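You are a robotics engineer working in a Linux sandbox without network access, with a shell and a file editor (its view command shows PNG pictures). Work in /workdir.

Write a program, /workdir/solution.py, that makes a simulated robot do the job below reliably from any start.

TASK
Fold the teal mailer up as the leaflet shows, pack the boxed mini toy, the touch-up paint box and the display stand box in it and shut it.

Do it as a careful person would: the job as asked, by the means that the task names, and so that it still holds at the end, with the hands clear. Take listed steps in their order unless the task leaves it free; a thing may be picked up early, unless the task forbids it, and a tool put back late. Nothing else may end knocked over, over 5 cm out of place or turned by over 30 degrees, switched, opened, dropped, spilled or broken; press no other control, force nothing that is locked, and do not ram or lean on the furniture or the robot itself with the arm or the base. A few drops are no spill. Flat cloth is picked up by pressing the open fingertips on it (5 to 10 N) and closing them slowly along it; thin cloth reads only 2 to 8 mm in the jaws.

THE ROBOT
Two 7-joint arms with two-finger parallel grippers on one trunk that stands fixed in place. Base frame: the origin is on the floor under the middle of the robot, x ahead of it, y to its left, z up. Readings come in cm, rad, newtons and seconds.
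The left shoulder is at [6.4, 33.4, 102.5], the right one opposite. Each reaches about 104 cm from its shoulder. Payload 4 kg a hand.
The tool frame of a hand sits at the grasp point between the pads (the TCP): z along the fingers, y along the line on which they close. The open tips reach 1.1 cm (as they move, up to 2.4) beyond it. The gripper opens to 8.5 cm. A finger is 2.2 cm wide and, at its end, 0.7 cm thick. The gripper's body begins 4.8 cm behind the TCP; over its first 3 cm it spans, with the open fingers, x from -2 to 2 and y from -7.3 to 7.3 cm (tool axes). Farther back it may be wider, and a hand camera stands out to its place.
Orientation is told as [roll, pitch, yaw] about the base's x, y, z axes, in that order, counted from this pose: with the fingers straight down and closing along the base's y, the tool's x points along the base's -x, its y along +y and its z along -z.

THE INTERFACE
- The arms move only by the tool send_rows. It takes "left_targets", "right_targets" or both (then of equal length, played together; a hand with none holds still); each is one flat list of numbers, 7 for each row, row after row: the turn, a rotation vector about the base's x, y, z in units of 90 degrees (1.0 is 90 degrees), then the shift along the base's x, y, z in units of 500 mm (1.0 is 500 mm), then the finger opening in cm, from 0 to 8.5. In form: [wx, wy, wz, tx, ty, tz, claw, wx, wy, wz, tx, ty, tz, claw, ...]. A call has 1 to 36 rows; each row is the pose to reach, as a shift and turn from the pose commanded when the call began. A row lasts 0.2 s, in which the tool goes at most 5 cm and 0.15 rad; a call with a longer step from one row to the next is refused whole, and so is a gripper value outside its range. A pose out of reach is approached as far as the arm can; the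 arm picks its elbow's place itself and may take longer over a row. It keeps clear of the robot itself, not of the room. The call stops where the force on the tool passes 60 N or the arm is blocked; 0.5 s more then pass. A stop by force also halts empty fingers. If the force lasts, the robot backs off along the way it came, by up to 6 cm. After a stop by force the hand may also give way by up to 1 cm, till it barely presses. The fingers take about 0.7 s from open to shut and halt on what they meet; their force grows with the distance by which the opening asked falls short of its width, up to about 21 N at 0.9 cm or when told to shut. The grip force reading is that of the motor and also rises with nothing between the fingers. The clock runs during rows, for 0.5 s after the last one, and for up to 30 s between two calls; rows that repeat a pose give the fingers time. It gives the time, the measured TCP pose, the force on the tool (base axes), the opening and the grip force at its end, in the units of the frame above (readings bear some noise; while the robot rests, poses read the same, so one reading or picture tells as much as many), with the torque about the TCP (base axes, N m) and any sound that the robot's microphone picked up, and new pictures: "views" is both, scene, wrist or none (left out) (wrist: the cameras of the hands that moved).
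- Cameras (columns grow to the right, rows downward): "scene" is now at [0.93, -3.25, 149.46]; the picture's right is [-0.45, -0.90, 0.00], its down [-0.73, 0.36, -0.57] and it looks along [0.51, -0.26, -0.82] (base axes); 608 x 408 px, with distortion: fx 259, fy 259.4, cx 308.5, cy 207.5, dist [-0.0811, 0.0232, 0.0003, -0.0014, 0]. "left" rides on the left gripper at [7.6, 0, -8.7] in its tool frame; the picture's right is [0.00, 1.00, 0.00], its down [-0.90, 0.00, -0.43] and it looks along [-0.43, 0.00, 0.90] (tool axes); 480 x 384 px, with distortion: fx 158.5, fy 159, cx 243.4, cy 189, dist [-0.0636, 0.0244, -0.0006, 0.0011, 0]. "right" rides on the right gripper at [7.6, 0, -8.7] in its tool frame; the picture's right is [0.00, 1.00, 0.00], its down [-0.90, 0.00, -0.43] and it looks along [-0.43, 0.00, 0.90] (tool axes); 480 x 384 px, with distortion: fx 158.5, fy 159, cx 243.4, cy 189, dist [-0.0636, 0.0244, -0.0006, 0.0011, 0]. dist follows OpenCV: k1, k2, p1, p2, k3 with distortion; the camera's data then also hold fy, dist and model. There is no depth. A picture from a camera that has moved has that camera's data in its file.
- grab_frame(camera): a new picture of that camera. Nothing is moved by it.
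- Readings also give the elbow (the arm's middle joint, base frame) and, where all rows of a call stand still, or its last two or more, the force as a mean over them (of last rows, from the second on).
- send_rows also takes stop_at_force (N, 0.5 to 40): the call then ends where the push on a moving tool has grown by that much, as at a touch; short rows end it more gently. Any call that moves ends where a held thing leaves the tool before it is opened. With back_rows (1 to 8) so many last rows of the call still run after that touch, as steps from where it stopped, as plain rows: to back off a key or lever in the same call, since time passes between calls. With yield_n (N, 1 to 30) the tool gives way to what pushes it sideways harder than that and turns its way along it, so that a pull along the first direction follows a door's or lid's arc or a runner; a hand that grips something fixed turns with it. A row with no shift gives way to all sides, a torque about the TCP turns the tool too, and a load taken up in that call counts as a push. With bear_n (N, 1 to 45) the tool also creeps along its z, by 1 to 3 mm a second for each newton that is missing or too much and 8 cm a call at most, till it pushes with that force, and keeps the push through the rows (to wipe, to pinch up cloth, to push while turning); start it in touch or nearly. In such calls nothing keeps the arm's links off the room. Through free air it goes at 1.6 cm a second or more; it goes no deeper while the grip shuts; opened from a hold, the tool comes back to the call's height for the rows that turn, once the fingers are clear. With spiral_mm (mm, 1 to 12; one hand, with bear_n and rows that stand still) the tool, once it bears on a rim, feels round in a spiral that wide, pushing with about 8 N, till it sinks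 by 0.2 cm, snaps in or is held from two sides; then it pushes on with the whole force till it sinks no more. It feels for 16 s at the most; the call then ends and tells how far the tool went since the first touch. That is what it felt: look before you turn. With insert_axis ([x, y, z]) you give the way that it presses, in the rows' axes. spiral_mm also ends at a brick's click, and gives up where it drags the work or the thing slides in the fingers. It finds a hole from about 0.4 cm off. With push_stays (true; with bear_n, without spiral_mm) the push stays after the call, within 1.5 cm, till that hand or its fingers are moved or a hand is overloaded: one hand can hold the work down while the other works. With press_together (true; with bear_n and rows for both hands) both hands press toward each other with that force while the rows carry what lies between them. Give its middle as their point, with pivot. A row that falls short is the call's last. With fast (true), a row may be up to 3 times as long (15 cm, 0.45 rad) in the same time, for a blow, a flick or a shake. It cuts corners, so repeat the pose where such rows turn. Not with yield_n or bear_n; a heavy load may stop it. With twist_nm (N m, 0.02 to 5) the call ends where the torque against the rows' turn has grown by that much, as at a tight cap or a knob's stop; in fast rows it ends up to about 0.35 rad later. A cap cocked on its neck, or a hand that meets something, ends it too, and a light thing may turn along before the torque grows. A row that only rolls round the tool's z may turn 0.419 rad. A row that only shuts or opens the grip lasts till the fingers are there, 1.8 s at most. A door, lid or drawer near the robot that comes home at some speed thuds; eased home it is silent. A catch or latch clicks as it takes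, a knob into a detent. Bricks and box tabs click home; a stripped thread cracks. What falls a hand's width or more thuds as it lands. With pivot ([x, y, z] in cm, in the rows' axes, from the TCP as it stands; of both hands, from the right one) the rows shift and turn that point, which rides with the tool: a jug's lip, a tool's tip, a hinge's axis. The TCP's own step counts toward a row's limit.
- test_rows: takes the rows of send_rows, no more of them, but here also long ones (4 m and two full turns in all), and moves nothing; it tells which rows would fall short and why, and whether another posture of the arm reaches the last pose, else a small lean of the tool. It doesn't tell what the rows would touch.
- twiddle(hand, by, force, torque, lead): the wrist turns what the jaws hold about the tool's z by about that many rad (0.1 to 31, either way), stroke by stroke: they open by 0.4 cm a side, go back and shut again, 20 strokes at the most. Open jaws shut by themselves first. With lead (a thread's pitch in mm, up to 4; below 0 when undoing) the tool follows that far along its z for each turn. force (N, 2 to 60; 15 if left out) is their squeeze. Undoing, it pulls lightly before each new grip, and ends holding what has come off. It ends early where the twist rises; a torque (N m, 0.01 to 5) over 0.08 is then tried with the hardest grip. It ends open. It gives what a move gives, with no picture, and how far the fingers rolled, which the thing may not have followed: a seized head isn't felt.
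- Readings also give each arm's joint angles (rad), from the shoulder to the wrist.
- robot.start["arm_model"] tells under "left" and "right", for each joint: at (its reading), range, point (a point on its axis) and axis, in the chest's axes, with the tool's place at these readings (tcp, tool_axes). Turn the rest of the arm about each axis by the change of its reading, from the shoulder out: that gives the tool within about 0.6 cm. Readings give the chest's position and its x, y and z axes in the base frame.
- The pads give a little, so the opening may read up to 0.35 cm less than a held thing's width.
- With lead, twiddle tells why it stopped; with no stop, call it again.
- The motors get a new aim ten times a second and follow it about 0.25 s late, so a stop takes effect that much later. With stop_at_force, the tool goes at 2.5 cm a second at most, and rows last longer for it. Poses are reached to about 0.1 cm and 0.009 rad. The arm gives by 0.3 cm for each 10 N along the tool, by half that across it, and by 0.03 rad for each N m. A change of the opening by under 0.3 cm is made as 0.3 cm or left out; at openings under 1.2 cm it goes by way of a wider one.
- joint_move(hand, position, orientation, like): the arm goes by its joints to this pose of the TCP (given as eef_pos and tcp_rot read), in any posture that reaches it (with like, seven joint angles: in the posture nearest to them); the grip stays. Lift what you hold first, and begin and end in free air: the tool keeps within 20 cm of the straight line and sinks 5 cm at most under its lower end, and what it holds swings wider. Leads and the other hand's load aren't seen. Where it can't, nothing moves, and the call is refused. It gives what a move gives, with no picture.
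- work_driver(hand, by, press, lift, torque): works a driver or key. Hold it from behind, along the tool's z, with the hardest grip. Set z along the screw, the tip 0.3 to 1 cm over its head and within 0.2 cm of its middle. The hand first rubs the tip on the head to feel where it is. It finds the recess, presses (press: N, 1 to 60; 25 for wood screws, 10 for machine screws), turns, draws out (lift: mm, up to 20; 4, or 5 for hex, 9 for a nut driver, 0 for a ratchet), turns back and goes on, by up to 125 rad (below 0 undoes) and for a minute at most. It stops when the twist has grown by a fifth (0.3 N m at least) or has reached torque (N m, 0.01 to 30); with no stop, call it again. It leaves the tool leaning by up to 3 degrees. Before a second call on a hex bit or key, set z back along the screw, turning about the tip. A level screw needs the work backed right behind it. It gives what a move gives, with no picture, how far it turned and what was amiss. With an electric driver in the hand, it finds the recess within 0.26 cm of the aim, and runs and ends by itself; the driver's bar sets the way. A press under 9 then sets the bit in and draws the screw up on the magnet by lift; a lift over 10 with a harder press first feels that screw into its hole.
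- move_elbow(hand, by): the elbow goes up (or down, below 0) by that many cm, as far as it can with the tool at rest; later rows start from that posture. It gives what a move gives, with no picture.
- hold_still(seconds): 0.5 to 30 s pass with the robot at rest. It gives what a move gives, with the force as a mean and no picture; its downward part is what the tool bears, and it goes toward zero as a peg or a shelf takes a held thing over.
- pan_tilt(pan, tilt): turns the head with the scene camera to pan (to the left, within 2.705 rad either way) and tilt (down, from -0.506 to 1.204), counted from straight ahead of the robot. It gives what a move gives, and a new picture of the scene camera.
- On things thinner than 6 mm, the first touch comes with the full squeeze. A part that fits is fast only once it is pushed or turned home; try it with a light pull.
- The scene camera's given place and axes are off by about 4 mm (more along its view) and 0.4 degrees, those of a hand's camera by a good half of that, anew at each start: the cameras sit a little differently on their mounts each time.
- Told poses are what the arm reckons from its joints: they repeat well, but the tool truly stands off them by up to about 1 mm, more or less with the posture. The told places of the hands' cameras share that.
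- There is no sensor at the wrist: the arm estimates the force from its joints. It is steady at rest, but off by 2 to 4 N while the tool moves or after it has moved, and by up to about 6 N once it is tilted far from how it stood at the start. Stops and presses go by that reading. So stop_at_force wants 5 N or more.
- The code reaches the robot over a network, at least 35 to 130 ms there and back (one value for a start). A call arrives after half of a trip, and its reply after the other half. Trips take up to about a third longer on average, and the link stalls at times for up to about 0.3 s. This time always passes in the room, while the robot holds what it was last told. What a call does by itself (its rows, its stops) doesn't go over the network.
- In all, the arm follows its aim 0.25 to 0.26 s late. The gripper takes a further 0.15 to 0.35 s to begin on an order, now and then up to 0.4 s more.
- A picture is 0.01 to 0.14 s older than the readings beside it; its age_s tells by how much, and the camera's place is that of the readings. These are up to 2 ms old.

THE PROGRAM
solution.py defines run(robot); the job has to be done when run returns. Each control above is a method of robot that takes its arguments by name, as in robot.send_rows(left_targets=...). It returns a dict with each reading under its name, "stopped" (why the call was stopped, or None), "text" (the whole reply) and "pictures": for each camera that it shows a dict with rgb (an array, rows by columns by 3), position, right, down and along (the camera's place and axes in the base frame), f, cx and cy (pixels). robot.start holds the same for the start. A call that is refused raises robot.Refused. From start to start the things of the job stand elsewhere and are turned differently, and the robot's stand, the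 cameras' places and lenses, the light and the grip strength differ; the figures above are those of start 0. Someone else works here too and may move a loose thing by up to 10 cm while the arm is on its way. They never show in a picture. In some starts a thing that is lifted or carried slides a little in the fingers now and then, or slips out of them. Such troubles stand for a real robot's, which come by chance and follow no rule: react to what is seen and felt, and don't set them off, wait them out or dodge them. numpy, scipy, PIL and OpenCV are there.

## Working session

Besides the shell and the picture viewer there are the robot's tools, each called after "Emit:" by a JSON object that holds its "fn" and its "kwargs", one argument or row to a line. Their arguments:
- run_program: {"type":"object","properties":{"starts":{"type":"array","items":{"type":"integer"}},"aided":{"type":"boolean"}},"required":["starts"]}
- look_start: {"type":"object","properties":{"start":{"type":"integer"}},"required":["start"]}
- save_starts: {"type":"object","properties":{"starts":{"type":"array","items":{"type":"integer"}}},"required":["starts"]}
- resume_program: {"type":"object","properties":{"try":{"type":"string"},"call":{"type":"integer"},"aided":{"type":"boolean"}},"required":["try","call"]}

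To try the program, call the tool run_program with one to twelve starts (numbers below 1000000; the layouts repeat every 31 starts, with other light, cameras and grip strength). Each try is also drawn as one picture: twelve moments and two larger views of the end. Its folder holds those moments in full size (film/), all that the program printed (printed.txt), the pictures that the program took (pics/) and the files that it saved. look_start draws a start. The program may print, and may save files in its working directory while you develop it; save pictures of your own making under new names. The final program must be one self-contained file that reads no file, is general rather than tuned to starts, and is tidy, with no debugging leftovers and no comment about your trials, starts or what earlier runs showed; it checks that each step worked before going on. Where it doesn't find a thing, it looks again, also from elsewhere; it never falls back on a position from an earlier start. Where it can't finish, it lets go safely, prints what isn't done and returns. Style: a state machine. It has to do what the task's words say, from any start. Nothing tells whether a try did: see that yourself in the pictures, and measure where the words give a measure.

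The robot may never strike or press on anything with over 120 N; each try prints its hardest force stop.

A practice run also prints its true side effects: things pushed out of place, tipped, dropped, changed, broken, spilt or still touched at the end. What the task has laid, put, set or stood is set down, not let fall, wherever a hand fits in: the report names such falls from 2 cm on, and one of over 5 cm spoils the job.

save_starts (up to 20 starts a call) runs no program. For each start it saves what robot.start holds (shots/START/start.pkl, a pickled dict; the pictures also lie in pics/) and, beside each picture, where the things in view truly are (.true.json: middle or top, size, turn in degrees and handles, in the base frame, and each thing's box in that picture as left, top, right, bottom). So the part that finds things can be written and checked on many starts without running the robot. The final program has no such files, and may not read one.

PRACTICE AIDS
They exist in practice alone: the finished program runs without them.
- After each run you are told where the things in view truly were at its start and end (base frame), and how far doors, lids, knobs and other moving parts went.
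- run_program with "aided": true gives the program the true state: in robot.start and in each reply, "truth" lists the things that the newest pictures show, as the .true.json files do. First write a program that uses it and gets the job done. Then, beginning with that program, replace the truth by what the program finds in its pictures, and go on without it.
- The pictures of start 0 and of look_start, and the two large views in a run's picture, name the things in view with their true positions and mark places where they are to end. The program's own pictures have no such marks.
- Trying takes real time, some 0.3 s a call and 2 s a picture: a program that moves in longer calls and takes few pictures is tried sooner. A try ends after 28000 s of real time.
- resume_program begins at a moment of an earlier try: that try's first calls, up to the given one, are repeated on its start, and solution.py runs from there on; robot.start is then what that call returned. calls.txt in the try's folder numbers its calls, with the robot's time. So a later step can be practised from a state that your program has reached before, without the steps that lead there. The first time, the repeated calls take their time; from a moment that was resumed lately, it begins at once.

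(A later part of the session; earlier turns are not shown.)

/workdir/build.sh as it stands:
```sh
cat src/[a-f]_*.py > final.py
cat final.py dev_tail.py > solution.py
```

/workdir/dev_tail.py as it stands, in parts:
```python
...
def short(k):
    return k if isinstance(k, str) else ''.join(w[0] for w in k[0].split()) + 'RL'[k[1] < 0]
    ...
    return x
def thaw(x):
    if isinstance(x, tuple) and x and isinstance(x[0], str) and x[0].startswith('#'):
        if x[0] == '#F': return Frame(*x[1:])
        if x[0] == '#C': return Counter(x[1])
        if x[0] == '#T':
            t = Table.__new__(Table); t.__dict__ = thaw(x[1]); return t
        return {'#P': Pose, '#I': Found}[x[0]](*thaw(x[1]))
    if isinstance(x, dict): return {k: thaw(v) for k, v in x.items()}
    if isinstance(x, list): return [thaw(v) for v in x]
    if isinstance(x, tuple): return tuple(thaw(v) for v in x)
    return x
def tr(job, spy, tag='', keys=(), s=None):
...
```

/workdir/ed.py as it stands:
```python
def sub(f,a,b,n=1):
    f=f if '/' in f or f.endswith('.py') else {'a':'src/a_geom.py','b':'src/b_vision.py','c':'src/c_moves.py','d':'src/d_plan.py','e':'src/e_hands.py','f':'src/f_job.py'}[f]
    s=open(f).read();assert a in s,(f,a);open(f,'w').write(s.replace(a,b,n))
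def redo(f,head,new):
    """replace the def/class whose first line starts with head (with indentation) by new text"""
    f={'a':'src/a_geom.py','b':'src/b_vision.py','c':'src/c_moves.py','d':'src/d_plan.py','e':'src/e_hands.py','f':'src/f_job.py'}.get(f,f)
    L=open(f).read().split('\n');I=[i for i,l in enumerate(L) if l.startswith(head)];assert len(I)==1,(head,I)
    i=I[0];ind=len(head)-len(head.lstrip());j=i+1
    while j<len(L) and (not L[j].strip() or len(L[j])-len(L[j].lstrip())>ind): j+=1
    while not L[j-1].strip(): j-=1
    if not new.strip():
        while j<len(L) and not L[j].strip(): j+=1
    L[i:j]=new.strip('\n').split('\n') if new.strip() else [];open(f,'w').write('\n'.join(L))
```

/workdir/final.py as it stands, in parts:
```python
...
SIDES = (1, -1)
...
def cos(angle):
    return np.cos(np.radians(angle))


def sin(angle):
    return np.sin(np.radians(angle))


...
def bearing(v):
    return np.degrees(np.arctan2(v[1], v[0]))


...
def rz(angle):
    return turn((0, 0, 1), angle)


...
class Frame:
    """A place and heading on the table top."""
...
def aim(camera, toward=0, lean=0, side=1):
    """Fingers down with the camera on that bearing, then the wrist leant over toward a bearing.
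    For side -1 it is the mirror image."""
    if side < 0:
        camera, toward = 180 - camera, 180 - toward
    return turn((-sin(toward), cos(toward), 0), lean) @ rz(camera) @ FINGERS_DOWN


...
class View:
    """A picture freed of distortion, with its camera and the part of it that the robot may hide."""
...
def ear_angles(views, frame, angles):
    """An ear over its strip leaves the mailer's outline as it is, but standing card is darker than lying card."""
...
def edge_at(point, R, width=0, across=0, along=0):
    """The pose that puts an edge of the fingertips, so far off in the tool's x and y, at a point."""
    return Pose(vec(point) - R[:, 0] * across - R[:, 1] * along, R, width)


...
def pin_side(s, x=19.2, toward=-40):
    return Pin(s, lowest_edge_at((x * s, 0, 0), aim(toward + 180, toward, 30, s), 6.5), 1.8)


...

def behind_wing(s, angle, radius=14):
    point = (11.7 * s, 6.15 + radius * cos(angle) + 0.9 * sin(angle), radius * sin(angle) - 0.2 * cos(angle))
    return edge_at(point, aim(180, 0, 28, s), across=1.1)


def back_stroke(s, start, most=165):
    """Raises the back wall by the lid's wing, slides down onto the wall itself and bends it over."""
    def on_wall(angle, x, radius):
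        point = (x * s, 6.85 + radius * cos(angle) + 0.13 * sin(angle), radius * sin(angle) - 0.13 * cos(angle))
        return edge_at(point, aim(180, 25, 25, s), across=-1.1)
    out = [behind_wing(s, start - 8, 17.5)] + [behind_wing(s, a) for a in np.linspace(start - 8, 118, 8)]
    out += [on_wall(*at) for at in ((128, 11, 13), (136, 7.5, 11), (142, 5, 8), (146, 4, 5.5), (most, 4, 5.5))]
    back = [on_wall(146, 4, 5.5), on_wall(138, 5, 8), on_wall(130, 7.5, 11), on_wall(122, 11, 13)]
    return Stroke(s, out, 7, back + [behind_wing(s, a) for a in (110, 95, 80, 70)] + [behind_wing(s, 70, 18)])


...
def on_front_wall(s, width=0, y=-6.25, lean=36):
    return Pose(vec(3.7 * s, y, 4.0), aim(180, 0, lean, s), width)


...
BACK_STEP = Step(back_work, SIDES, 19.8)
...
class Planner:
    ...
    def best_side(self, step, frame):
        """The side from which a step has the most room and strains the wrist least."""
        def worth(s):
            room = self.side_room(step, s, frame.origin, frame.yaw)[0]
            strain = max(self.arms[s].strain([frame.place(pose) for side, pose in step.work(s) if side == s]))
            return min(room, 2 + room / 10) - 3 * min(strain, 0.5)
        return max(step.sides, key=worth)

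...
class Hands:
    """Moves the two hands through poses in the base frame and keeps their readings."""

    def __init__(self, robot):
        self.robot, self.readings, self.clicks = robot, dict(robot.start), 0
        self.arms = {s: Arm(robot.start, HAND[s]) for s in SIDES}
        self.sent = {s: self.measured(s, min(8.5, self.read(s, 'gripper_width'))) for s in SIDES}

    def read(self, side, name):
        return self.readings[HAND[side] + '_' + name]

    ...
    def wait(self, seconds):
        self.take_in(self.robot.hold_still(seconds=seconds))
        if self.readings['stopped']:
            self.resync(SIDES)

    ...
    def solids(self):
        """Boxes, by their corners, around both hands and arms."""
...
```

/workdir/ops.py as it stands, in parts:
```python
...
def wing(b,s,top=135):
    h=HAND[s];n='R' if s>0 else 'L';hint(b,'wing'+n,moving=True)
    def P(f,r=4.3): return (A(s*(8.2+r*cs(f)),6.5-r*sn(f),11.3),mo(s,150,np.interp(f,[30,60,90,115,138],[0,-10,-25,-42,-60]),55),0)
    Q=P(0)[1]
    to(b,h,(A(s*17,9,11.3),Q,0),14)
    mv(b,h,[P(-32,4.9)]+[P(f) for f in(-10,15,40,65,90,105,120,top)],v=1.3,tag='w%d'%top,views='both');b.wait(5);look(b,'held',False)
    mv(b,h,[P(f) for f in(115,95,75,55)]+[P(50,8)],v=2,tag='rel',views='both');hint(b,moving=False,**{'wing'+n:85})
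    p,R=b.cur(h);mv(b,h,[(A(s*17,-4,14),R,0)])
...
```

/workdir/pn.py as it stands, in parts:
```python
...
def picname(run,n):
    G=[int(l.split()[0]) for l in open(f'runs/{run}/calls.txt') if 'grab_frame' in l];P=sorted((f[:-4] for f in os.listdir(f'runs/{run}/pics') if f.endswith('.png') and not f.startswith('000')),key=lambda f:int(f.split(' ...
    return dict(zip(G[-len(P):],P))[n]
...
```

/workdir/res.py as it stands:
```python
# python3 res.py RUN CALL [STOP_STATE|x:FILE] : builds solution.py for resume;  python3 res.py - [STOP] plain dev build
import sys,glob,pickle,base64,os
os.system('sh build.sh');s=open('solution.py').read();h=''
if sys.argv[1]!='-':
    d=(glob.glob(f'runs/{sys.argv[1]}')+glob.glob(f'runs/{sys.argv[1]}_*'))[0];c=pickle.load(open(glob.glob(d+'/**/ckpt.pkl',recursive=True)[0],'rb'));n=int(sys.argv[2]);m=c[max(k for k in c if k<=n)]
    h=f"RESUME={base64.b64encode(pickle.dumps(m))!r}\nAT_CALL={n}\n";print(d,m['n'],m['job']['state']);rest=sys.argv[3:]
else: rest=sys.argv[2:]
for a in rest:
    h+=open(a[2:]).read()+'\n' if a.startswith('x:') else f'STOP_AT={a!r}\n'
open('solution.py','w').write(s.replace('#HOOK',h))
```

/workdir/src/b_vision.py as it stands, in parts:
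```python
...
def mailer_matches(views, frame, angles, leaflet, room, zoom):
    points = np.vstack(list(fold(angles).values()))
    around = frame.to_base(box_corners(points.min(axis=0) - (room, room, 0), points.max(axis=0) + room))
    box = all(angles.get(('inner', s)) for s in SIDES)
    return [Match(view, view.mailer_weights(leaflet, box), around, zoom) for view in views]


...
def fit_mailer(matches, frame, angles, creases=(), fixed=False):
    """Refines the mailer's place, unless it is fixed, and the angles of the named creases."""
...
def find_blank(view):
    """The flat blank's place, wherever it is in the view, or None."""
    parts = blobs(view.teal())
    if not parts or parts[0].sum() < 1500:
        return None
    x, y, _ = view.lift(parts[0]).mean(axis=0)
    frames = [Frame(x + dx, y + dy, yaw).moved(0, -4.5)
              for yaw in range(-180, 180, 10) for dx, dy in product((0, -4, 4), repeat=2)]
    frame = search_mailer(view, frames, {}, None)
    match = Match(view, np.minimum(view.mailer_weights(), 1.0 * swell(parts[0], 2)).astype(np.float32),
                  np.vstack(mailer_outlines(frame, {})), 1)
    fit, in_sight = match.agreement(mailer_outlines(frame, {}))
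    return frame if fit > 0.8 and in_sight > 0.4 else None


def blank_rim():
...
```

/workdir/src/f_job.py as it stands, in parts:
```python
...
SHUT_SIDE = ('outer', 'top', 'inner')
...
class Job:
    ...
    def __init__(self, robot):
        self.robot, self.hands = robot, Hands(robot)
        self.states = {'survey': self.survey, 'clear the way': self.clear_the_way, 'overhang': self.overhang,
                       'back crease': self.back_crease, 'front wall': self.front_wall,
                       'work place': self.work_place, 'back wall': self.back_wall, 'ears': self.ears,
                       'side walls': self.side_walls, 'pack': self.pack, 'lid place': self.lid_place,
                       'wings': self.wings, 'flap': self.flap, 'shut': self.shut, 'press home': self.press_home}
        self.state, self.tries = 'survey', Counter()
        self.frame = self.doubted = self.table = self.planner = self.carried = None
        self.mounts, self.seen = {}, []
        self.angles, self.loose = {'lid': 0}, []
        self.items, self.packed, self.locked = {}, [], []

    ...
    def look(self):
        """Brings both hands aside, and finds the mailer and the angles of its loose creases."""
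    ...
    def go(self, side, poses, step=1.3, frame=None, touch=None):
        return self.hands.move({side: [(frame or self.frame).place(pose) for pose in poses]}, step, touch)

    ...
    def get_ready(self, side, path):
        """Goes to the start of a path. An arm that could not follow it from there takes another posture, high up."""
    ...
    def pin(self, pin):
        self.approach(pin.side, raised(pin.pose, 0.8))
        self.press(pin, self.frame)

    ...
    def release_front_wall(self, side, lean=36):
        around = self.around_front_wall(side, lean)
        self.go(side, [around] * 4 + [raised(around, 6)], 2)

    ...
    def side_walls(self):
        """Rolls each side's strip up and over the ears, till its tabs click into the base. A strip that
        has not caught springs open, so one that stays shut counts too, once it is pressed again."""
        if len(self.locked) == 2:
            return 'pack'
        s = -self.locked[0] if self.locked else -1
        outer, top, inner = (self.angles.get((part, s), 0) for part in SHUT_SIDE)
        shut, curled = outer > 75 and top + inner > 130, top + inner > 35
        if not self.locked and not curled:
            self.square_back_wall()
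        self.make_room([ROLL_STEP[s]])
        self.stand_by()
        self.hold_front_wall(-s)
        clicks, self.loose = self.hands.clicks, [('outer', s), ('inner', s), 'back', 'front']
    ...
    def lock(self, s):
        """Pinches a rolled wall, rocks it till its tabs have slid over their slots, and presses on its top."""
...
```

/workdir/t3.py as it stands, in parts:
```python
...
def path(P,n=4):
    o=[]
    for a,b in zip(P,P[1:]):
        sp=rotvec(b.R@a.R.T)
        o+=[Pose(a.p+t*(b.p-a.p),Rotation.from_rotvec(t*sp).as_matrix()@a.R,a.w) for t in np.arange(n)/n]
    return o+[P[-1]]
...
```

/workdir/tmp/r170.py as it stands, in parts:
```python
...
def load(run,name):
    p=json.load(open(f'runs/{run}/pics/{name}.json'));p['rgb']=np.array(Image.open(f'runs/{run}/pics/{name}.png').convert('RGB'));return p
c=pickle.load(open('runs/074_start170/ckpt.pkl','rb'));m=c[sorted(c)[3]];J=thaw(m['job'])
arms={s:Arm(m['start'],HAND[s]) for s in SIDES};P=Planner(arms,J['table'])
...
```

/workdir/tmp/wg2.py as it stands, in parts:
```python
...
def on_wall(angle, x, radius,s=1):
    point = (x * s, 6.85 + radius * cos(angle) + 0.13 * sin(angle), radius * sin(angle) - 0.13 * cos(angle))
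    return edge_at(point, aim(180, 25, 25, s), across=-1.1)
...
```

```bash
cd /workdir && cat > tmp/p3.py <<'E'
from ed import *
redo('c','def behind_wing(','''def behind_wing(s, angle, radius=14):
    """A finger behind the lid's wing. The higher the wall, the nearer it is to the wing's crease, which must not give."""
    x = np.interp(angle, (55, 85, 118), (11.7, 9.4, 8.2))
    point = (x * s, 6.15 + radius * cos(angle) + 0.9 * sin(angle), radius * sin(angle) - 0.2 * cos(angle))
    return edge_at(point, aim(180, 0, 28, s), across=1.1)
'''.replace('A finger behind the lid\'s wing. The higher the wall, the nearer it is to the wing\'s crease, which must not give.','A finger behind the lid\'s wing: the higher the wall, the nearer to the wing\'s crease, lest that give.'))
sub('c',"((128, 11, 13), (136, 7.5, 11)","((128, 9, 12.2), (136, 7, 10.6)")
sub('c',"on_wall(130, 7.5, 11), on_wall(122, 11, 13)]","on_wall(130, 7, 10.6), on_wall(122, 9, 12.2)]")
E
PYTHONPATH=. python3 tmp/p3.py; OMP_NUM_THREADS=1 python3 tmp/wg.py | cut -c1-190; cat > tmp/e_wing2.py <<'E'
def experiment(job, spy):
    K=['back','lid',('wing',-1),('back ear',-1),'flap']
    s = job.planner.best_side(BACK_STEP, job.frame)
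    job.pin(pin_side(-s))
    st = back_stroke(s, job.angles['back'], 171)
    job.get_ready(s, st.out+st.back)
    def say(tag):
        tr(job,spy,tag,K)
    job.go(s, st.out[1:3], 1.8); say('o2')
    for i,p in enumerate(st.out[3:11]):
        job.go(s,[p],1.8); say(f'o{i+3}')
    job.go(s, st.out[11:], 1.8)
    job.hands.wait(7); say('held')
    job.go(s,st.back,2); say('end')
E
python3 res.py 074_start154 102 x:tmp/e_wing2.py
```

```text
[12.67 22.9   5.28] free  |  free  |  free
[12.67 19.61  4.08] back  44 at x13.6 r13.2 box7 ratio 0.41 flapgap 1.5  |  back  53 at x13.6 r13.5 box8 ratio 0.40 flapgap 0.5  |  back  35 at x13.6 r12.7 box5 ratio 0.42 flapgap 3.6
[12.67 18.26  7.15] back  56 at x13.6 r13.5 box7 ratio 0.40 flapgap 1.6  |  back  63 at x13.6 r14.5 box8 ratio 0.37 flapgap 1.1  |  back  47 at x13.6 r13.7 box5 ratio 0.39 flapgap 3.5
[12.67 16.19  9.75] back  60 at x12.9 r15.7 box5 ratio 0.30 flapgap 2.7  |  back  60 at x12.4 r15.9 box5 ratio 0.27 flapgap 2.2  |  back  49 at x13.6 r14.5 box3 ratio 0.37 flapgap 3.6
[12.13 13.52 11.75] back  63 at x13.4 r15.5 box3 ratio 0.33 flapgap 3.1  |  back  70 at x13.6 r15.5 box5 ratio 0.35 flapgap 2.4  |  back  62 at x13.6 r15.2 box3 ratio 0.36 flapgap 3.5
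[11.06 10.41 13.02] back  75 at x11.5 r16.2 box3 ratio 0.20 flapgap 3.0  |  back  76 at x10.8 r16.4 box3 ratio 0.16 flapgap 2.6  |  back  75 at x12.2 r15.9 box3 ratio 0.25 flapgap 3.4
[10.19  7.05 13.48] back  88 at x9.7 r14.5 box3 ratio 0.10 flapgap 2.6  |  back  88 at x9.0 r14.7 box3 ratio 0.05 flapgap 1.8  |  back  88 at x10.4 r14.6 box3 ratio 0.15 flapgap 3.0
[ 9.68  3.64 13.12] back 102 at x10.9 r13.8 box3 ratio 0.19 flapgap 2.1  |  back 103 at x10.2 r13.8 box3 ratio 0.15 flapgap 1.3  |  back 102 at x11.7 r13.8 box3 ratio 0.25 flapgap 2.9
[ 9.17  0.37 11.94] back 117 at x10.5 r14.0 box3 ratio 0.16 flapgap 1.6  |  back 117 at x9.7 r13.9 box3 ratio 0.11 flapgap 0.9  |  back 116 at x12.1 r13.7 box3 ratio 0.29 flapgap 1.9
[ 7.98 -0.52 10.12] back 125 at x9.0 r13.2 box1 ratio 0.06 flapgap 2.2  |  back 125 at x8.2 r11.2 box1 ratio 0.00 flapgap 2.1  |  back 124 at x9.7 r13.2 box1 ratio 0.12 flapgap 1.6
[ 5.98 -0.65  7.88] back 133 at x7.0 r10.6 box1 ratio 0.00 flapgap 2.8  |  back 133 at x6.1 r10.5 box1 ratio 0.00 flapgap 2.7  |  back 133 at x7.6 r10.6 box1 ratio 0.00 flapgap 3.0
[3.98 0.67 5.45] back 140 at x4.4 r8.0 box1 ratio 0.00 flapgap 4.3  |  back 140 at x3.6 r8.0 box1 ratio 0.00 flapgap 4.3  |  back 140 at x5.4 r8.0 box1 ratio 0.00 flapgap 3.7
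[2.98 2.4  3.6 ] back 145 at x4.0 r5.5 box1 ratio 0.00 flapgap 6.7  |  back 145 at x3.2 r5.5 box1 ratio 0.00 flapgap 6.7  |  back 145 at x4.8 r5.4 box1 ratio 0.00 flapgap 6.8
[3.98 1.03 5.87] back 136 at x4.6 r8.0 box1 ratio 0.00 flapgap 3.8  |  back 136 at x3.6 r8.0 box1 ratio 0.00 flapgap 3.7  |  back 136 at x5.4 r8.0 box1 ratio 0.00 flapgap 3.6
[5.98 0.18 8.62] back 127 at x7.0 r10.6 box1 ratio 0.00 flapgap 2.1  |  back 127 at x6.1 r10.7 box1 ratio 0.00 flapgap 2.0  |  back 127 at x7.6 r10.6 box1 ratio 0.00 flapgap 2.3
[ 7.98  0.53 10.84] back 119 at x9.0 r12.2 box1 ratio 0.06 flapgap 1.6  |  back 119 at x8.2 r12.2 box1 ratio 0.00 flapgap 1.4  |  back 118 at x9.7 r12.2 box1 ratio 0.13 flapgap 1.6
[ 9.46  2.21 12.71] back 108 at x10.7 r13.9 box3 ratio 0.18 flapgap 1.9  |  back 109 at x10.0 r13.9 box3 ratio 0.13 flapgap 1.1  |  back 108 at x11.4 r13.9 box3 ratio 0.23 flapgap 2.7
[10.01  5.83 13.45] back  93 at x9.9 r14.5 box3 ratio 0.12 flapgap 2.3  |  back  93 at x8.8 r15.0 box3 ratio 0.04 flapgap 1.6  |  back  93 at x10.6 r14.5 box3 ratio 0.17 flapgap 2.4
[10.75  9.47 13.24] back  79 at x11.3 r16.3 box3 ratio 0.19 flapgap 2.8  |  back  79 at x10.5 r16.5 box3 ratio 0.14 flapgap 2.4  |  back  78 at x13.4 r15.5 box3 ratio 0.33 flapgap 2.3
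[11.52 11.78 12.57] back  70 at x12.0 r16.0 box3 ratio 0.23 flapgap 3.2  |  back  70 at x11.3 r16.3 box3 ratio 0.19 flapgap 2.9  |  back  69 at x13.1 r15.6 box3 ratio 0.32 flapgap 3.2
[11.52 13.15 16.33] free  |  free  |  free
runs/074_start154 102 work place
```

Emit:
{"fn": "resume_program", "kwargs": {
  "try": "074_start154",
  "call": 102,
  "aided": true
}}

```text
start 154: the program ran to its end; ended at 245 s after 49 calls; force stops 0; side effects: mailer right inner is still touched; picture: runs/081_start154/film.png
truly, at the start (base frame, cm): teal mailer middle [54.6, -2.5, 74.1], turned -35.0 degrees; boxed mini toy middle [56.1, 30.0, 75.3], turned -165.0 degrees; teal mailer inside top [54.8, -2.2, 74.3], turned -35.0 degrees; touch-up paint box middle [76.7, -24.7, 74.9], turned -116.0 degrees; display stand box middle [80.5, -6.8, 74.8], turned -128.0 degrees; teal mailer left back ear middle [50.3, 11.8, 74.1], turned to 0.0 degrees (shut 90.0, open 0.0); teal mailer left inner wall middle [38.8, 8.7, 74.1], turned to 0.0 degrees (shut 90.0, open 0.0); teal mailer left wall top middle [41.6, 6.8, 74.1], turned to 0.0 degrees (shut 90.0, open 0.0); teal mailer left outer wall middle [44.4, 4.7, 74.1], turned to 0.0 degrees (shut 90.0, open 0.0); teal mailer right front ear middle [58.9, -16.8, 74.1], turned to -0.0 degrees (shut 90.0, open 0.0); teal mailer front wall middle [49.2, -10.1, 74.1], turned to 0.0 degrees (shut 90.0, open 0.0); teal mailer left lid wing middle [56.8, 18.7, 74.1], turned to 0.0 degrees (shut 90.0, open 0.0); teal mailer left front ear middle [39.7, -3.2, 74.1], turned to -0.0 degrees (shut 90.0, open 0.0); teal mailer back wall middle [60.0, 5.1, 74.1], turned to -0.0 degrees (shut 90.0, open 0.0); teal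 mailer right outer wall middle [64.8, -9.8, 74.1], turned to 0.0 degrees (shut 90.0, open 0.0); teal mailer right wall top middle [67.6, -11.8, 74.1], turned to 0.0 degrees (shut 90.0, open 0.0)
truly, at the end (base frame, cm): teal mailer middle [52.9, -4.0, 74.2], turned -75.0 degrees; boxed mini toy middle [56.1, 30.0, 75.3], turned -165.0 degrees; teal mailer inside top [53.3, -3.8, 74.3], turned -75.0 degrees; touch-up paint box middle [76.7, -24.7, 74.9], turned -116.0 degrees; display stand box middle [77.1, -4.5, 74.8], turned -123.0 degrees; teal mailer right inner wall middle [57.9, -22.7, 74.1], turned to 0.4 degrees (shut 90.0, open 0.0); teal mailer right wall top middle [57.0, -19.4, 74.1], turned to -0.4 degrees (shut 90.0, open 0.0); teal mailer right outer wall middle [56.1, -16.0, 74.2], turned to -0.0 degrees (shut 90.0, open 0.0); teal mailer left lid wing middle [63.5, 8.9, 84.3], turned to 49.5 degrees (shut 90.0, open 0.0); teal mailer right front ear middle [49.0, -17.1, 77.0], turned to -10.6 degrees (shut 90.0, open 0.0); teal mailer right back ear middle [64.0, -13.2, 76.3], turned to -1.2 degrees (shut 90.0, open 0.0); teal mailer tuck flap middle [73.0, 1.4, 89.3], turned to 0.0 degrees (shut 90.0, open 0.0); teal mailer lid middle [67.2, -0.2, 83.0], turned to 0.5 degrees (shut 90.0, open 0.0); teal mailer left back ear middle [57.9, 9.5, 76.3], turned to 0.1 degrees (shut 90.0, open 0.0); teal mailer right lid wing middle [70.0, -10.4, 83.0], turned to -1.3 degrees (shut 90.0, open 0.0); teal mailer front wall middle [46.5, -5.7, 77.2], turned to 80.6 degrees (shut 90.0, open 0.0)
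truly, parts that move: teal mailer left back ear turns from 90 (shut) to 0 (open) degrees: 0 at the start, 0 to 0.1 on the way, 0.1 at the end; teal mailer left inner wall turns from 90 (shut) to 0 (open) degrees: 0 at the start, 0 to 0 on the way, -0 at the end; teal mailer left wall top turns from 90 (shut) to 0 (open) degrees: 0 at the start, 0 to 0.3 on the way, 0.3 at the end; teal mailer left outer wall turns from 90 (shut) to 0 (open) degrees: 0 at the start, -0.6 to 0.5 on the way, 0.5 at the end; teal mailer right front ear turns from 90 (shut) to 0 (open) degrees: -0 at the start, -10.7 to -0 on the way, -10.6 at the end; teal mailer front wall turns from 90 (shut) to 0 (open) degrees: 0 at the start, 0 to 80.6 on the way, 80.6 at the end; teal mailer left lid wing turns from 90 (shut) to 0 (open) degrees: 0 at the start, 0 to 68.7 on the way, 49.5 at the end; teal mailer left front ear turns from 90 (shut) to 0 (open) degrees: -0 at the start, -10.7 to -0 on the way, -10.6 at the end
o2       112 d[0.2 -0.2]0.5 back=36.3 lid=0.2 wL=2.2 beL=0.1 flap=-0.0 tilt3
o3       114 d[0.2 -0.2]0.5 back=43.6 lid=1.4 wL=4.0 beL=0.1 flap=-0.0 tilt5
o4       118 d[0.2 -0.2]0.5 back=nan lid=2.6 wL=9.1 beL=0.1 flap=-0.0 tilt7
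o5       122 d[0.3 -0.2]0.5 back=nan lid=4.3 wL=13.0 beL=0.1 flap=nan tilt9
o6       126 d[0.4 -0.1]0.5 back=nan lid=5.1 wL=15.1 beL=0.1 flap=nan tilt11
o7       130 d[0.4 -0.1]0.5 back=nan lid=nan wL=17.1 beL=0.1 flap=nan tilt12
o8       134 d[0.4 -0.2]0.5 back=nan lid=nan wL=61.3 beL=0.1 flap=nan tilt10
o9       138 d[0.2 -0.2]0.5 back=nan lid=2.6 wL=68.7 beL=0.1 flap=nan tilt7
o10      142 d[0.2 -0.3]0.5 back=47.3 lid=nan wL=50.6 beL=0.1 flap=nan
held     147 d[0.2 -0.3]0.5 back=47.3 lid=nan wL=nan beL=0.1 flap=nan
end      151 d[0.2 -0.3]0.5 back=nan lid=0.5 wL=49.5 beL=0.1 flap=0.0
```

```bash
cd /workdir && cp tmp/src_073/c_moves.py src/c_moves.py; cat tmp/e154b.py; cat tmp/ang2.py; sed -n 170,215p runs/073_start154/calls.txt | tr '\n' ';'; ls runs/073_start154/pics | grep -E '^(1[5-9]|2[0-3]).*png' | tr '\n' ' '; python3 lg.py 074_start154 120 200 all | cut -c1-150 | tail -62
```

```text
def experiment(job, spy):
    s = -1; h = job.hands
    m, g = h.sent[1], on_front_wall(1)
    yaw = bearing((m.R @ g.R.T)[:, 0]); o = m.p - rz(yaw) @ g.p
    job.frame = Frame(o[0], o[1], yaw); print('frame', o, yaw)
    job.angles.update({'back': 90, 'front': 90})
    K = [(k, s) for k in SHUT_SIDE] + [('front ear', s), ('back ear', s), 'front', 'back']
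    def T(tag):
        for c in CAMERAS: spy.grab_frame(camera=c)
        g = lambda k: (lambda t: t['now'] if t and t['n'] > spy.n - 3 else np.nan)(spy.truth.get('teal mailer ' + TRUE[k]))
        print(f'{tag:9s}', ' '.join(f'{short(k)}={g(k):.1f}' for k in K), f1(h.force(s) @ job.frame.R, 0), 'w%.2f' % h.read(s, 'gripper_width'), 'clicks', h.clicks)
    T('held')
    under, lifting, standing = raising_paths(s)
    angle, pivot = (7, 22.5)
    job.get_ready(s, under + lifting + standing + rolling_path(s)); T('ready')
    job.go(-s, [tipped(-s, angle, pivot)], 0.5)
    job.go(s, under[1:]); T('under')
    h.move({-s: [job.frame.place(tipped(-s, a, pivot)) for a in (angle / 2, 0)], s: [job.frame.place(pose) for pose in lifting]}, 1.0); T('lifting')
    for i, p in enumerate(standing):
        job.go(s, [p], 1.5); T(f'stand{i}')
    P = rolling_path(s)
    job.go(s, P[:3], 0.9); T('r135')
    job.go(s, P[3:7], 0.9); T('r195')
    job.go(s, P[7:], 0.9); T('rolled')
    try: job.lock(s)
    except Trouble as e: print(e)
    T('locked')
    if h.clicks: return
    job.stroke(nudge_stroke(s, 82), {'back': 90}); T('nudged')
    path = second_rolling_path(s)
    job.get_ready(s, path); T('ready2')
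    job.go(s, path[1:2], 0.9); T('stood2')
    job.go(s, path[2:], 0.9); T('rolled2')
    try: job.lock(s)
    except Trouble as e: print(e)
    T('locked2')
import sys
sys.path.insert(0,'/workdir')
from pn import picname
exec(open('/workdir/tmp/tb.py').read().split("if __name__")[0])
run=sys.argv[1];frame=Frame(*map(float,sys.argv[2:5]))
for c in sys.argv[5:]:
    c,ears=c.split(':');c=int(c)
    views=[View(load(run,picname(run,c+i)),[]) for i in range(3)]
    ang={'lid':0,'front':78,'back':88}
    for s in SIDES: ang['back ear',s]=-25
    for s in SIDES[:int(ears)]:
        ang['front ear',s]=ang['back ear',s]=85
    m=mailer_matches(views,frame,ang,None,9,2)
    f,a=fit_mailer(m,frame,ang,['back','front'])
    f,a=fit_mailer(m,f,a,['back','lid',('wing',1),('wing',-1)])
    print(c,round(f.x,1),round(f.y,1),round(f.yaw,1),{k:round(a[k]) for k in ['back','lid',('wing',1),('wing',-1)]})
170 348.3 s test_rows;171 353.6 s send_rows;172 359.2 s hold_still;173 362.6 s send_rows;174 366.2 s send_rows;175 366.3 s test_rows;176 370.1 s send_rows;177 375.7 s hold_still;178 377.5 s send_rows;179 378.5 s send_rows;180 379.3 s send_rows;181 383.1 s send_rows;182 385.9 s send_rows;183 385.9 s grab_frame;184 386.1 s grab_frame;185 386.2 s grab_frame;186 390.6 s send_rows;187 390.7 s grab_frame;188 392.2 s send_rows;189 394.3 s send_rows;190 397.3 s send_rows;191 397.4 s test_rows;192 399.6 s send_rows;193 402.2 s hold_still;194 403.9 s send_rows;195 404.9 s send_rows;196 405.7 s send_rows;197 408.4 s send_rows;198 410.3 s send_rows;199 412.9 s send_rows;200 413.0 s grab_frame;201 414.4 s send_rows;202 414.5 s test_rows;203 416.3 s send_rows;204 417.9 s send_rows;205 422.6 s send_rows;206 423.4 s send_rows;207 423.5 s test_rows;208 425.1 s send_rows;209 426.5 s send_rows;210 428.2 s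 send_rows;211 431.0 s send_rows;212 436.0 s send_rows;213 438.2 s send_rows;214 441.4 s send_rows;215 444.0 s send_rows;150_scene.png 163_scene.png 164_right.png 165_left.png 168_scene.png 188_scene.png 189_right.png 190_left.png 192_scene.png 213_scene.png 214_right.png 215_left.png 217_scene.png 231_scene.png   125 pin>press l4 p[-16.2 -0.1 0.7] F[0 -4 37] w6.91 g14.1
  126 stroke>get_ready>travel>follow r16 p[16.0 11.6 3.2] F[2 2 -0] w0.00
  128 stroke r23 p[6.1 3.0 3.9] F[2 0 -1] w0.00
  129 stroke>wait r0 p[6.1 3.0 4.0] F[2 0 -1] w0.00 l0 p[-16.2 -0.1 0.7] F[0 -4 37] w6.91 g14.2
  130 stroke r10 p[15.0 2.6 3.5] F[3 2 -1] w0.00
  131 stroke>get_ready>travel>follow r14 p[13.5 -11.2 2.8] F[1 1 -0] w0.00
  133 stroke r16 p[6.2 -3.6 2.8] F[2 1 -0] w0.00
  134 stroke>wait r0 p[6.2 -3.6 2.8] F[2 1 -1] w0.00 l0 p[-16.2 -0.0 0.7] F[-0 -3 38] w6.91 g14.3
  135 stroke r6 p[15.1 -3.2 2.8] F[0 0 -0] w0.00
  136 lift l2 p[-16.3 -0.3 4.7] F[2 -0 0] w6.41 stopped in row 2 (left hand): the held thing left the tool; the commanded pose is now the measured one
  137 lift l1 p[-16.4 -0.2 5.0] F[3 0 0] w6.41
  138 look>stand_by>travel>follow r12 p[19.3 -10.7 17.0] F[2 2 -1] w0.00
  139 look>stand_by>travel>follow l8 p[-21.8 3.5 17.0] F[3 -1 0] w0.00
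  140 look>stand_by>travel>follow l1 p[-21.8 3.5 17.0] F[2 -1 0] w0.00
== ears 120-143 t294 M(53.1 -3.8 -75) err[-0.1 0.1] 0.4 front=78/75 back=83/82
  144 pin>go>follow r12 p[16.1 0.1 10.1] F[2 2 0] w6.48
  146 pin>approach>get_ready>travel>follow r4 p[16.0 -0.0 1.4] F[2 2 0] w6.48
  147 pin>press r4 p[16.1 -0.0 0.8] F[2 -1 28] w6.84 g10.0
  148 stroke>get_ready>travel>follow l7 p[-16.1 11.9 3.3] F[2 -0 2] w0.00
  149 stroke>get_ready>travel>follow r0 p[16.1 -0.0 0.8] F[2 -1 28] w6.89 g9.6 l0 p[-16.2 11.9 3.2] F[3 -2 3] w0.00
  151 stroke l23 p[-6.2 3.3 3.9] F[0 -2 1] w0.00 Q[1.4 0.9 0.8 2.1 -2.9 0.3 2.1]
  152 stroke>wait r0 p[16.1 -0.0 0.8] F[2 -1 28] w6.89 g9.9 l0 p[-6.2 3.3 3.9] F[1 -2 1] w0.00 Q[1.4 0.9 0.8 2.1 -2.9 0.3 2.1]
  153 stroke l10 p[-15.0 2.9 3.5] F[3 -1 1] w0.00
  154 stroke>get_ready>travel>follow l12 p[-13.4 -11.2 2.8] F[1 1 2] w0.00
  156 stroke l16 p[-6.1 -3.5 2.8] F[-1 1 -0] w0.00
  157 stroke>wait r0 p[16.1 -0.0 0.8] F[2 -1 28] w6.89 g10.7 l0 p[-6.2 -3.5 2.8] F[-1 1 0] w0.00
  158 stroke l6 p[-15.0 -3.1 2.8] F[2 -0 1] w0.00
  159 lift r2 p[16.1 -0.4 5.1] F[2 2 -2] w6.48 stopped in row 2 (right hand): the held thing left the tool; the commanded pose is now the measured one
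  160 lift r1 p[16.0 -0.4 5.0] F[2 2 -1] w6.48
  161 look>stand_by>travel>follow l7 p[-21.6 3.7 17.0] F[2 -1 2] w0.00
  162 look>stand_by>travel>follow r10 p[19.1 -10.8 17.0] F[2 2 -1] w0.00
== ears 143-165 t345 M(53.0 -3.8 -75) err[-0.1 0.0] 0.2 front=80/77 back=82/81
  166 square_back_wall>pin>go>follow r9 p[18.5 0.6 10.0] F[2 2 -1] w6.48
  168 square_back_wall>pin>approach>get_ready>travel>follow r4 p[18.4 0.6 1.4] F[3 1 1] w6.48
  169 square_back_wall>pin>press r4 p[18.5 0.6 0.8] F[1 -2 32] w6.91 g11.3
  170 square_back_wall>stroke>get_ready>travel>follow l6 p[-12.6 12.6 16.5] F[2 -1 1] w0.00
  172 square_back_wall>stroke l9 p[-12.7 6.0 13.5] F[3 2 2] w0.00
  173 square_back_wall>stroke>wait r0 p[18.5 0.6 0.8] F[1 -2 32] w6.91 g11.2 l0 p[-12.7 6.0 13.5] F[3 2 2] w0.00
  174 square_back_wall>stroke l5 p[-12.7 12.5 16.6] F[2 -1 1] w0.00
  175 square_back_wall>lift r2 p[18.5 0.2 4.8] F[1 1 -2] w6.48 stopped in row 2 (right hand): the held thing left the tool; the commanded pose is now 
  176 square_back_wall>lift r1 p[18.5 0.3 5.1] F[2 2 -2] w6.48
  177 stand_by>travel>follow r10 p[19.2 -10.7 17.0] F[2 2 -1] w0.00
  178 stand_by>travel>follow l6 p[-21.7 3.6 17.0] F[3 -1 2] w0.00
  179 hold_front_wall>go>follow r9 p[3.7 -7.1 11.4] F[2 2 0] w4.49
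  181 hold_front_wall>approach>get_ready>travel>follow r3 p[3.7 -7.2 8.5] F[2 1 0] w4.49
  183 hold_front_wall r6 p[3.7 -6.2 4.0] F[2 1 -1] w0.29
  184 hold_front_wall>grip r5 p[3.7 -6.2 4.0] F[2 1 -1] w0.29
  185 roll>get_ready>travel>follow l19 p[-26.0 0.0 3.5] F[2 1 2] w0.00
  186 roll>get_ready>travel>follow l1 p[-26.0 0.0 2.0] F[3 -2 3] w0.00
  188 roll r5 p[4.3 -6.3 6.1] F[3 2 -1] w0.29
  189 roll l4 p[-21.3 -0.0 1.8] F[1 -1 1] w0.00
  190 roll r5 p[3.6 -6.2 4.0] F[3 2 3] w0.29 l5 p[-20.2 -0.0 4.4] F[2 -1 1] w0.00
  191 roll l11 p[-9.8 -0.1 11.4] F[-1 -1 2] w0.00
  192 roll l22 p[-8.8 -0.2 2.2] F[4 -1 5] w2.04
  193 lock>grip l5 p[-9.1 -0.1 2.3] F[1 -2 9] w0.91
  194 lock l13 p[-9.0 -0.1 2.0] F[0 1 1] w0.91 heard: click, click
  195 lock>grip l6 p[-9.0 -0.1 2.0] F[-1 -0 2] w3.05
  196 lock l6 p[-8.7 1.0 8.4] F[1 -3 2] w0.00
  197 lock l8 p[-8.7 1.0 6.8] F[0 -5 30] w0.00
  198 lock>wait r0 p[3.6 -6.2 4.0] F[2 3 2] w0.29 l0 p[-8.7 1.0 6.8] F[0 -5 31] w0.00
  199 lock l5 p[-8.8 0.9 10.4] F[2 -1 0] w0.00
  200 release_front_wall r10 p[3.7 -6.6 9.9] F[2 2 -1] w4.49
```

```bash
cd /workdir && cat > tmp/p4.py <<'E'
from ed import *
sub('f',"""                return None
        return 'side walls'
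""","""                return None
        self.first_side = self.side_to_begin()
        return 'side walls'

    def side_to_begin(self):
        \"\"\"A strip that brushes a wing which is bent forward pushes the back wall out, and then it doesn't lock.
        Such a side waits till the other one holds the back wall.\"\"\"
        matches = mailer_matches(self.seen, self.frame, self.angles, self.table.leaflet, 6, 2)
        angles = fit_mailer(matches, self.frame, self.angles, ['back', 'lid', ('wing', 1), ('wing', -1)])[1]
        return 1 if angles['wing', -1] > angles['wing', 1] + 4.5 else -1
""")
sub('f',"s = -self.locked[0] if self.locked else -1","s = -self.first_side if self.locked else self.first_side")
sub('f',"self.frame = self.doubted = self.table = self.planner = self.carried = None","self.frame = self.doubted = self.table = self.planner = self.carried = self.first_side = None")
E
PYTHONPATH=. python3 tmp/p4.py; cat > tmp/e154c.py <<'E'
def experiment(job, spy):
    h = job.hands
    m, g = h.sent[1], on_front_wall(1)
    yaw = bearing((m.R @ g.R.T)[:, 0]); o = m.p - rz(yaw) @ g.p
    job.frame = Frame(o[0], o[1], yaw)
    job.angles.update({'back': 90, 'front': 82})
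    job.release_front_wall(1); job.look()
    matches = mailer_matches(job.seen, job.frame, job.angles, job.table.leaflet, 6, 2)
    print({short(k):round(v) for k,v in fit_mailer(matches, job.frame, job.angles, ['back', 'lid', ('wing', 1), ('wing', -1)])[1].items()})
    job.first_side = job.side_to_begin(); print('first', job.first_side)
    K=['back','lid',('wing',1),('wing',-1)]
    tr(job,spy,'start',K)
    for i in range(2):
        job.side_walls()
        tr(job,spy,'side',K+[(k,s) for s in SIDES for k in SHUT_SIDE]); print(job.locked,h.clicks)
E
python3 res.py 074_start154 165 x:tmp/e154c.py
```

```text
runs/074_start154 165 ears
```

Emit:
{"fn": "resume_program", "kwargs": {
  "try": "073_start154",
  "call": 204,
  "aided": true
}}

```text
start 154: the program ran to its end; ended at 559 s after 80 calls; force stops 0; side effects: none; picture: runs/082_start154/film.png
truly, at the start (base frame, cm): teal mailer middle [54.6, -2.5, 74.1], turned -35.0 degrees; boxed mini toy middle [56.1, 30.0, 75.3], turned -165.0 degrees; teal mailer inside top [54.8, -2.2, 74.3], turned -35.0 degrees; touch-up paint box middle [76.7, -24.7, 74.9], turned -116.0 degrees; display stand box middle [80.5, -6.8, 74.8], turned -128.0 degrees; teal mailer left back ear middle [50.3, 11.8, 74.1], turned to 0.0 degrees (shut 90.0, open 0.0); teal mailer left inner wall middle [38.8, 8.7, 74.1], turned to 0.0 degrees (shut 90.0, open 0.0); teal mailer left wall top middle [41.6, 6.8, 74.1], turned to 0.0 degrees (shut 90.0, open 0.0); teal mailer left outer wall middle [44.4, 4.7, 74.1], turned to 0.0 degrees (shut 90.0, open 0.0); teal mailer right front ear middle [58.9, -16.8, 74.1], turned to -0.0 degrees (shut 90.0, open 0.0); teal mailer front wall middle [49.2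, -10.1, 74.1], turned to 0.0 degrees (shut 90.0, open 0.0); teal mailer left lid wing middle [56.8, 18.7, 74.1], turned to 0.0 degrees (shut 90.0, open 0.0); teal mailer left front ear middle [39.7, -3.2, 74.1], turned to -0.0 degrees (shut 90.0, open 0.0); teal mailer back wall middle [60.0, 5.1, 74.1], turned to -0.0 degrees (shut 90.0, open 0.0); teal mailer right outer wall middle [64.8, -9.8, 74.1], turned to 0.0 degrees (shut 90.0, open 0.0); teal mailer right wall top middle [67.6, -11.8, 74.1], turned to 0.0 degrees (shut 90.0, open 0.0)
truly, at the end (base frame, cm): teal mailer middle [53.5, -3.7, 74.1], turned -73.0 degrees; boxed mini toy middle [56.1, 30.0, 75.3], turned -165.0 degrees; teal mailer inside top [53.9, -3.6, 74.3], turned -73.0 degrees; touch-up paint box middle [76.7, -24.7, 74.9], turned -116.0 degrees; display stand box middle [77.2, -4.5, 74.8], turned -123.0 degrees; teal mailer left lid wing middle [56.0, 8.1, 86.5], turned to 10.7 degrees (shut 90.0, open 0.0); teal mailer left wall top middle [50.9, 4.9, 80.4], turned to 94.0 degrees (shut 90.0, open 0.0); teal mailer right wall top middle [56.2, -12.3, 80.4], turned to 93.5 degrees (shut 90.0, open 0.0); teal mailer left outer wall middle [50.8, 5.3, 77.3], turned to 89.6 degrees (shut 90.0, open 0.0); teal mailer right lid wing middle [62.6, -11.9, 86.5], turned to 0.0 degrees (shut 90.0, open 0.0); teal mailer left inner wall middle [51.0, 4.6, 77.3], turned to 85.3 degrees (shut 90.0, open 0.0); teal mailer right outer wall middle [56.3, -12.6, 77.3], turned to 89.6 degrees (shut 90.0, open 0.0); teal mailer right inner wall middle [56.1, -11.9, 77.3], turned to 85.8 degrees (shut 90.0, open 0.0); teal mailer tuck flap middle [59.4, -1.8, 95.2], turned to -0.0 degrees (shut 90.0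, open 0.0); teal mailer lid middle [59.5, -1.8, 86.4], turned to 1.0 degrees (shut 90.0, open 0.0); teal mailer right back ear middle [59.5, -11.3, 77.2], turned to 89.5 degrees (shut 90.0, open 0.0)
truly, parts that move: teal mailer left back ear turns from 90 (shut) to 0 (open) degrees: 0 at the start, 0 to 90 on the way, 89.5 at the end; teal mailer left inner wall turns from 90 (shut) to 0 (open) degrees: 0 at the start, 0 to 106.5 on the way, 85.3 at the end; teal mailer left wall top turns from 90 (shut) to 0 (open) degrees: 0 at the start, -0.4 to 94.2 on the way, 94 at the end; teal mailer left outer wall turns from 90 (shut) to 0 (open) degrees: 0 at the start, 0 to 90.4 on the way, 89.6 at the end; teal mailer right front ear turns from 90 (shut) to 0 (open) degrees: -0 at the start, -0 to 89.9 on the way, 89.5 at the end; teal mailer front wall turns from 90 (shut) to 0 (open) degrees: 0 at the start, 0 to 90.2 on the way, 89.8 at the end; teal mailer left lid wing turns from 90 (shut) to 0 (open) degrees: 0 at the start, 0 to 11 on the way, 10.7 at the end; teal mailer left front ear turns from 90 (shut) to 0 (open) degrees: -0 at the start, -0 to 90 on the way, 89.5 at the end
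{'lid': 0, 'back': 92, 'rocked': 0, 'front': 89, 'feR': 90, 'feL': 85, 'beR': 80, 'beL': 85, 'wR': -2, 'wL': 9}
first 1
start    173 d[0.1 -0.1]-0.7 back=nan lid=nan wR=0.0 wL=10.3
side     215 d[0.0 -0.4]-1.2 back=nan lid=nan wR=0.0 wL=10.3 oR=89.6 tR=93.6 iR=85.8 oL=0.4 tL=1.2 iL=1.1
[1] 2
side     245 d[0.0 -0.2]-1.5 back=nan lid=1.0 wR=0.0 wL=10.7 oR=89.6 tR=93.5 iR=85.8 oL=89.6 tL=94.0 iL=85.3
[1, -1] 4
```

```bash
cd /workdir; sh build.sh; cp final.py solution.py; cat pn.py | head -20; cat > tmp/wfit.py <<'E'
import os,sys,json,glob,pickle
os.chdir('/workdir');sys.path.insert(0,'.');import numpy as np
for f in sorted(glob.glob('src/[a-f]_*.py')): exec(compile(open(f).read(),f,'exec'))
from PIL import Image
from pn import picname
src=open('dev_tail.py').read();exec(src[src.index('def thaw'):src.index('def tr(')])
def load(run,name):
    p=json.load(open(f'runs/{run}/pics/{name}.json'));p['rgb']=np.array(Image.open(f'runs/{run}/pics/{name}.png').convert('RGB'));return p
for d in sorted(glob.glob('runs/069_*')+glob.glob('runs/07[24]_*')):
    run=d[5:];c=pickle.load(open(d+'/ckpt.pkl','rb'))
    ks=[k for k in sorted(c) if c[k]['job']['state']=='ears']
    if not ks: continue
    k=ks[-1];m=c[k];J=thaw(m['job'])
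    class R: start=m['start']
    h=Hands(R);h.readings=m['readings']
    names=[picname(run,k-2+i) for i in range(3)]
    V=[View(load(run,n),h.solids(),n[4:],J['mounts'][n[4:]]) for n in names]
    J['angles'].update(ear_angles(V,J['frame'],J['angles']))
    M=mailer_matches(V,J['frame'],J['angles'],J['table'].leaflet,6,2)
    a=fit_mailer(M,J['frame'],J['angles'],['back','lid',('wing',1),('wing',-1)])[1]
    later=[thaw(c[q]['job'])['angles'] for q in sorted(c) if c[q]['job']['state']=='pack'][:1]
    print(run,'wR %.0f wL %.0f lid %.0f back %.0f'%(a['wing',1],a['wing',-1],a['lid'],a['back']),'| later',[(round(x.get(('wing',1),0)),round(x.get(('wing',-1),0))) for x in later],flush=True)
E
(OMP_NUM_THREADS=1 python3 tmp/wfit.py > tmp/o0.txt 2>&1 & OMP_NUM_THREADS=1 python3 smoke.py 18 > tmp/o1.txt 2>&1; wait); cat tmp/o0.txt; tail -15 tmp/o1.txt
```

```text
# python3 pn.py RUN:CALL ... [z= c=] -> v.png  (pictures by call number)
import sys,os
from PIL import Image
def picname(run,n):
    G=[int(l.split()[0]) for l in open(f'runs/{run}/calls.txt') if 'grab_frame' in l];P=sorted((f[:-4] for f in os.listdir(f'runs/{run}/pics') if f.endswith('.png') and not f.startswith('000')),key=lambda f:int(f.split('_')[0]))
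    return dict(zip(G[-len(P):],P))[n]
if __name__=='__main__':
    a=[x.split(':') for x in sys.argv[1:] if '=' not in x];o=dict(x.split('=') for x in sys.argv[1:] if '=' in x);z=float(o.get('z',1))
    N=[(r,picname(r,int(n))) for r,n in a];print(N);ims=[Image.open(f'runs/{r}/pics/{n}.png') for r,n in N]
    if 'c' in o: ims=[m.crop(eval(o['c'])) for m in ims]
    ims=[m.resize((int(m.width*z),int(m.height*z)),Image.LANCZOS) for m in ims];n=int(o.get('n',2 if len(ims)==4 else 3));w=max(m.width for m in ims);h=max(m.height for m in ims)
    out=Image.new('RGB',(w*min(n,len(ims)),h*(-(-len(ims)//n))))
    for i,m in enumerate(ims): out.paste(m,(w*(i%n),h*(i//n)))
    out.save('v.png')
069_start101 wR -1 wL 2 lid 0 back 83 | later [(3, 1)]
069_start104 wR 1 wL 3 lid -0 back 80 | later [(1, 3)]
069_start105 wR 1 wL 3 lid 0 back 80 | later [(1, 3)]
069_start106 wR -3 wL 1 lid 0 back 82 | later [(3, 0)]
069_start111 wR -1 wL 1 lid 0 back 82 | later [(4, 1)]
069_start112 wR 0 wL -1 lid 0 back 82 | later [(-1, 4)]
069_start114 wR -2 wL 1 lid 0 back 83 | later [(4, 1)]
069_start93 wR -1 wL 2 lid 0 back 81 | later [(2, 2)]
069_start94 wR -2 wL 2 lid 1 back 83 | later [(3, 1)]
069_start95 wR -4 wL 2 lid 0 back 82 | later [(2, 0)]
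069_start96 wR -3 wL 1 lid 0 back 81 | later [(2, 1)]
069_start98 wR -1 wL 2 lid 0 back 83 | later [(2, -1)]
072_start135 wR 0 wL 9 lid 0 back 80 | later [(1, 12)]
072_start136 wR 3 wL 8 lid -0 back 81 | later [(2, 13)]
072_start142 wR -2 wL 1 lid 0 back 83 | later [(2, 2)]
072_start143 wR 2 wL -1 lid 1 back 82 | later [(0, 3)]
072_start144 wR -1 wL 2 lid 0 back 83 | later [(4, 2)]
072_start146 wR -2 wL 1 lid 0 back 82 | later [(2, 1)]
072_start147 wR -0 wL 3 lid 0 back 81 | later [(0, 4)]
072_start148 wR -2 wL 2 lid 0 back 82 | later [(0, 5)]
072_start149 wR -1 wL 1 lid 0 back 81 | later [(4, 1)]
072_start150 wR -2 wL 1 lid 0 back 82 | later [(0, 3)]
072_start151 wR -3 wL 11 lid 1 back 81 | later [(3, 10)]
072_start152 wR -2 wL 2 lid 0 back 82 | later [(5, 1)]
074_start154 wR -3 wL 9 lid 0 back 82 | later [(2, 9)]
074_start170 wR -3 wL 1 lid 0 back 83 | later [(4, 0)]
074_start171 wR -1 wL 2 lid 0 back 83 | later [(4, 1)]
The mailer is folded, packed and shut.
18 calls 317 cpu 89s {'survey': 1, 'clear the way': 3, 'overhang': 2, 'back crease': 2, 'front wall': 2, 'work place': 2, 'back wall': 4, 'ears': 3, 'side walls': 3, 'pack': 4, 'lid place': 2, 'wings': 6, 'flap': 3, 'shut': 5, 'press home': 1}
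```

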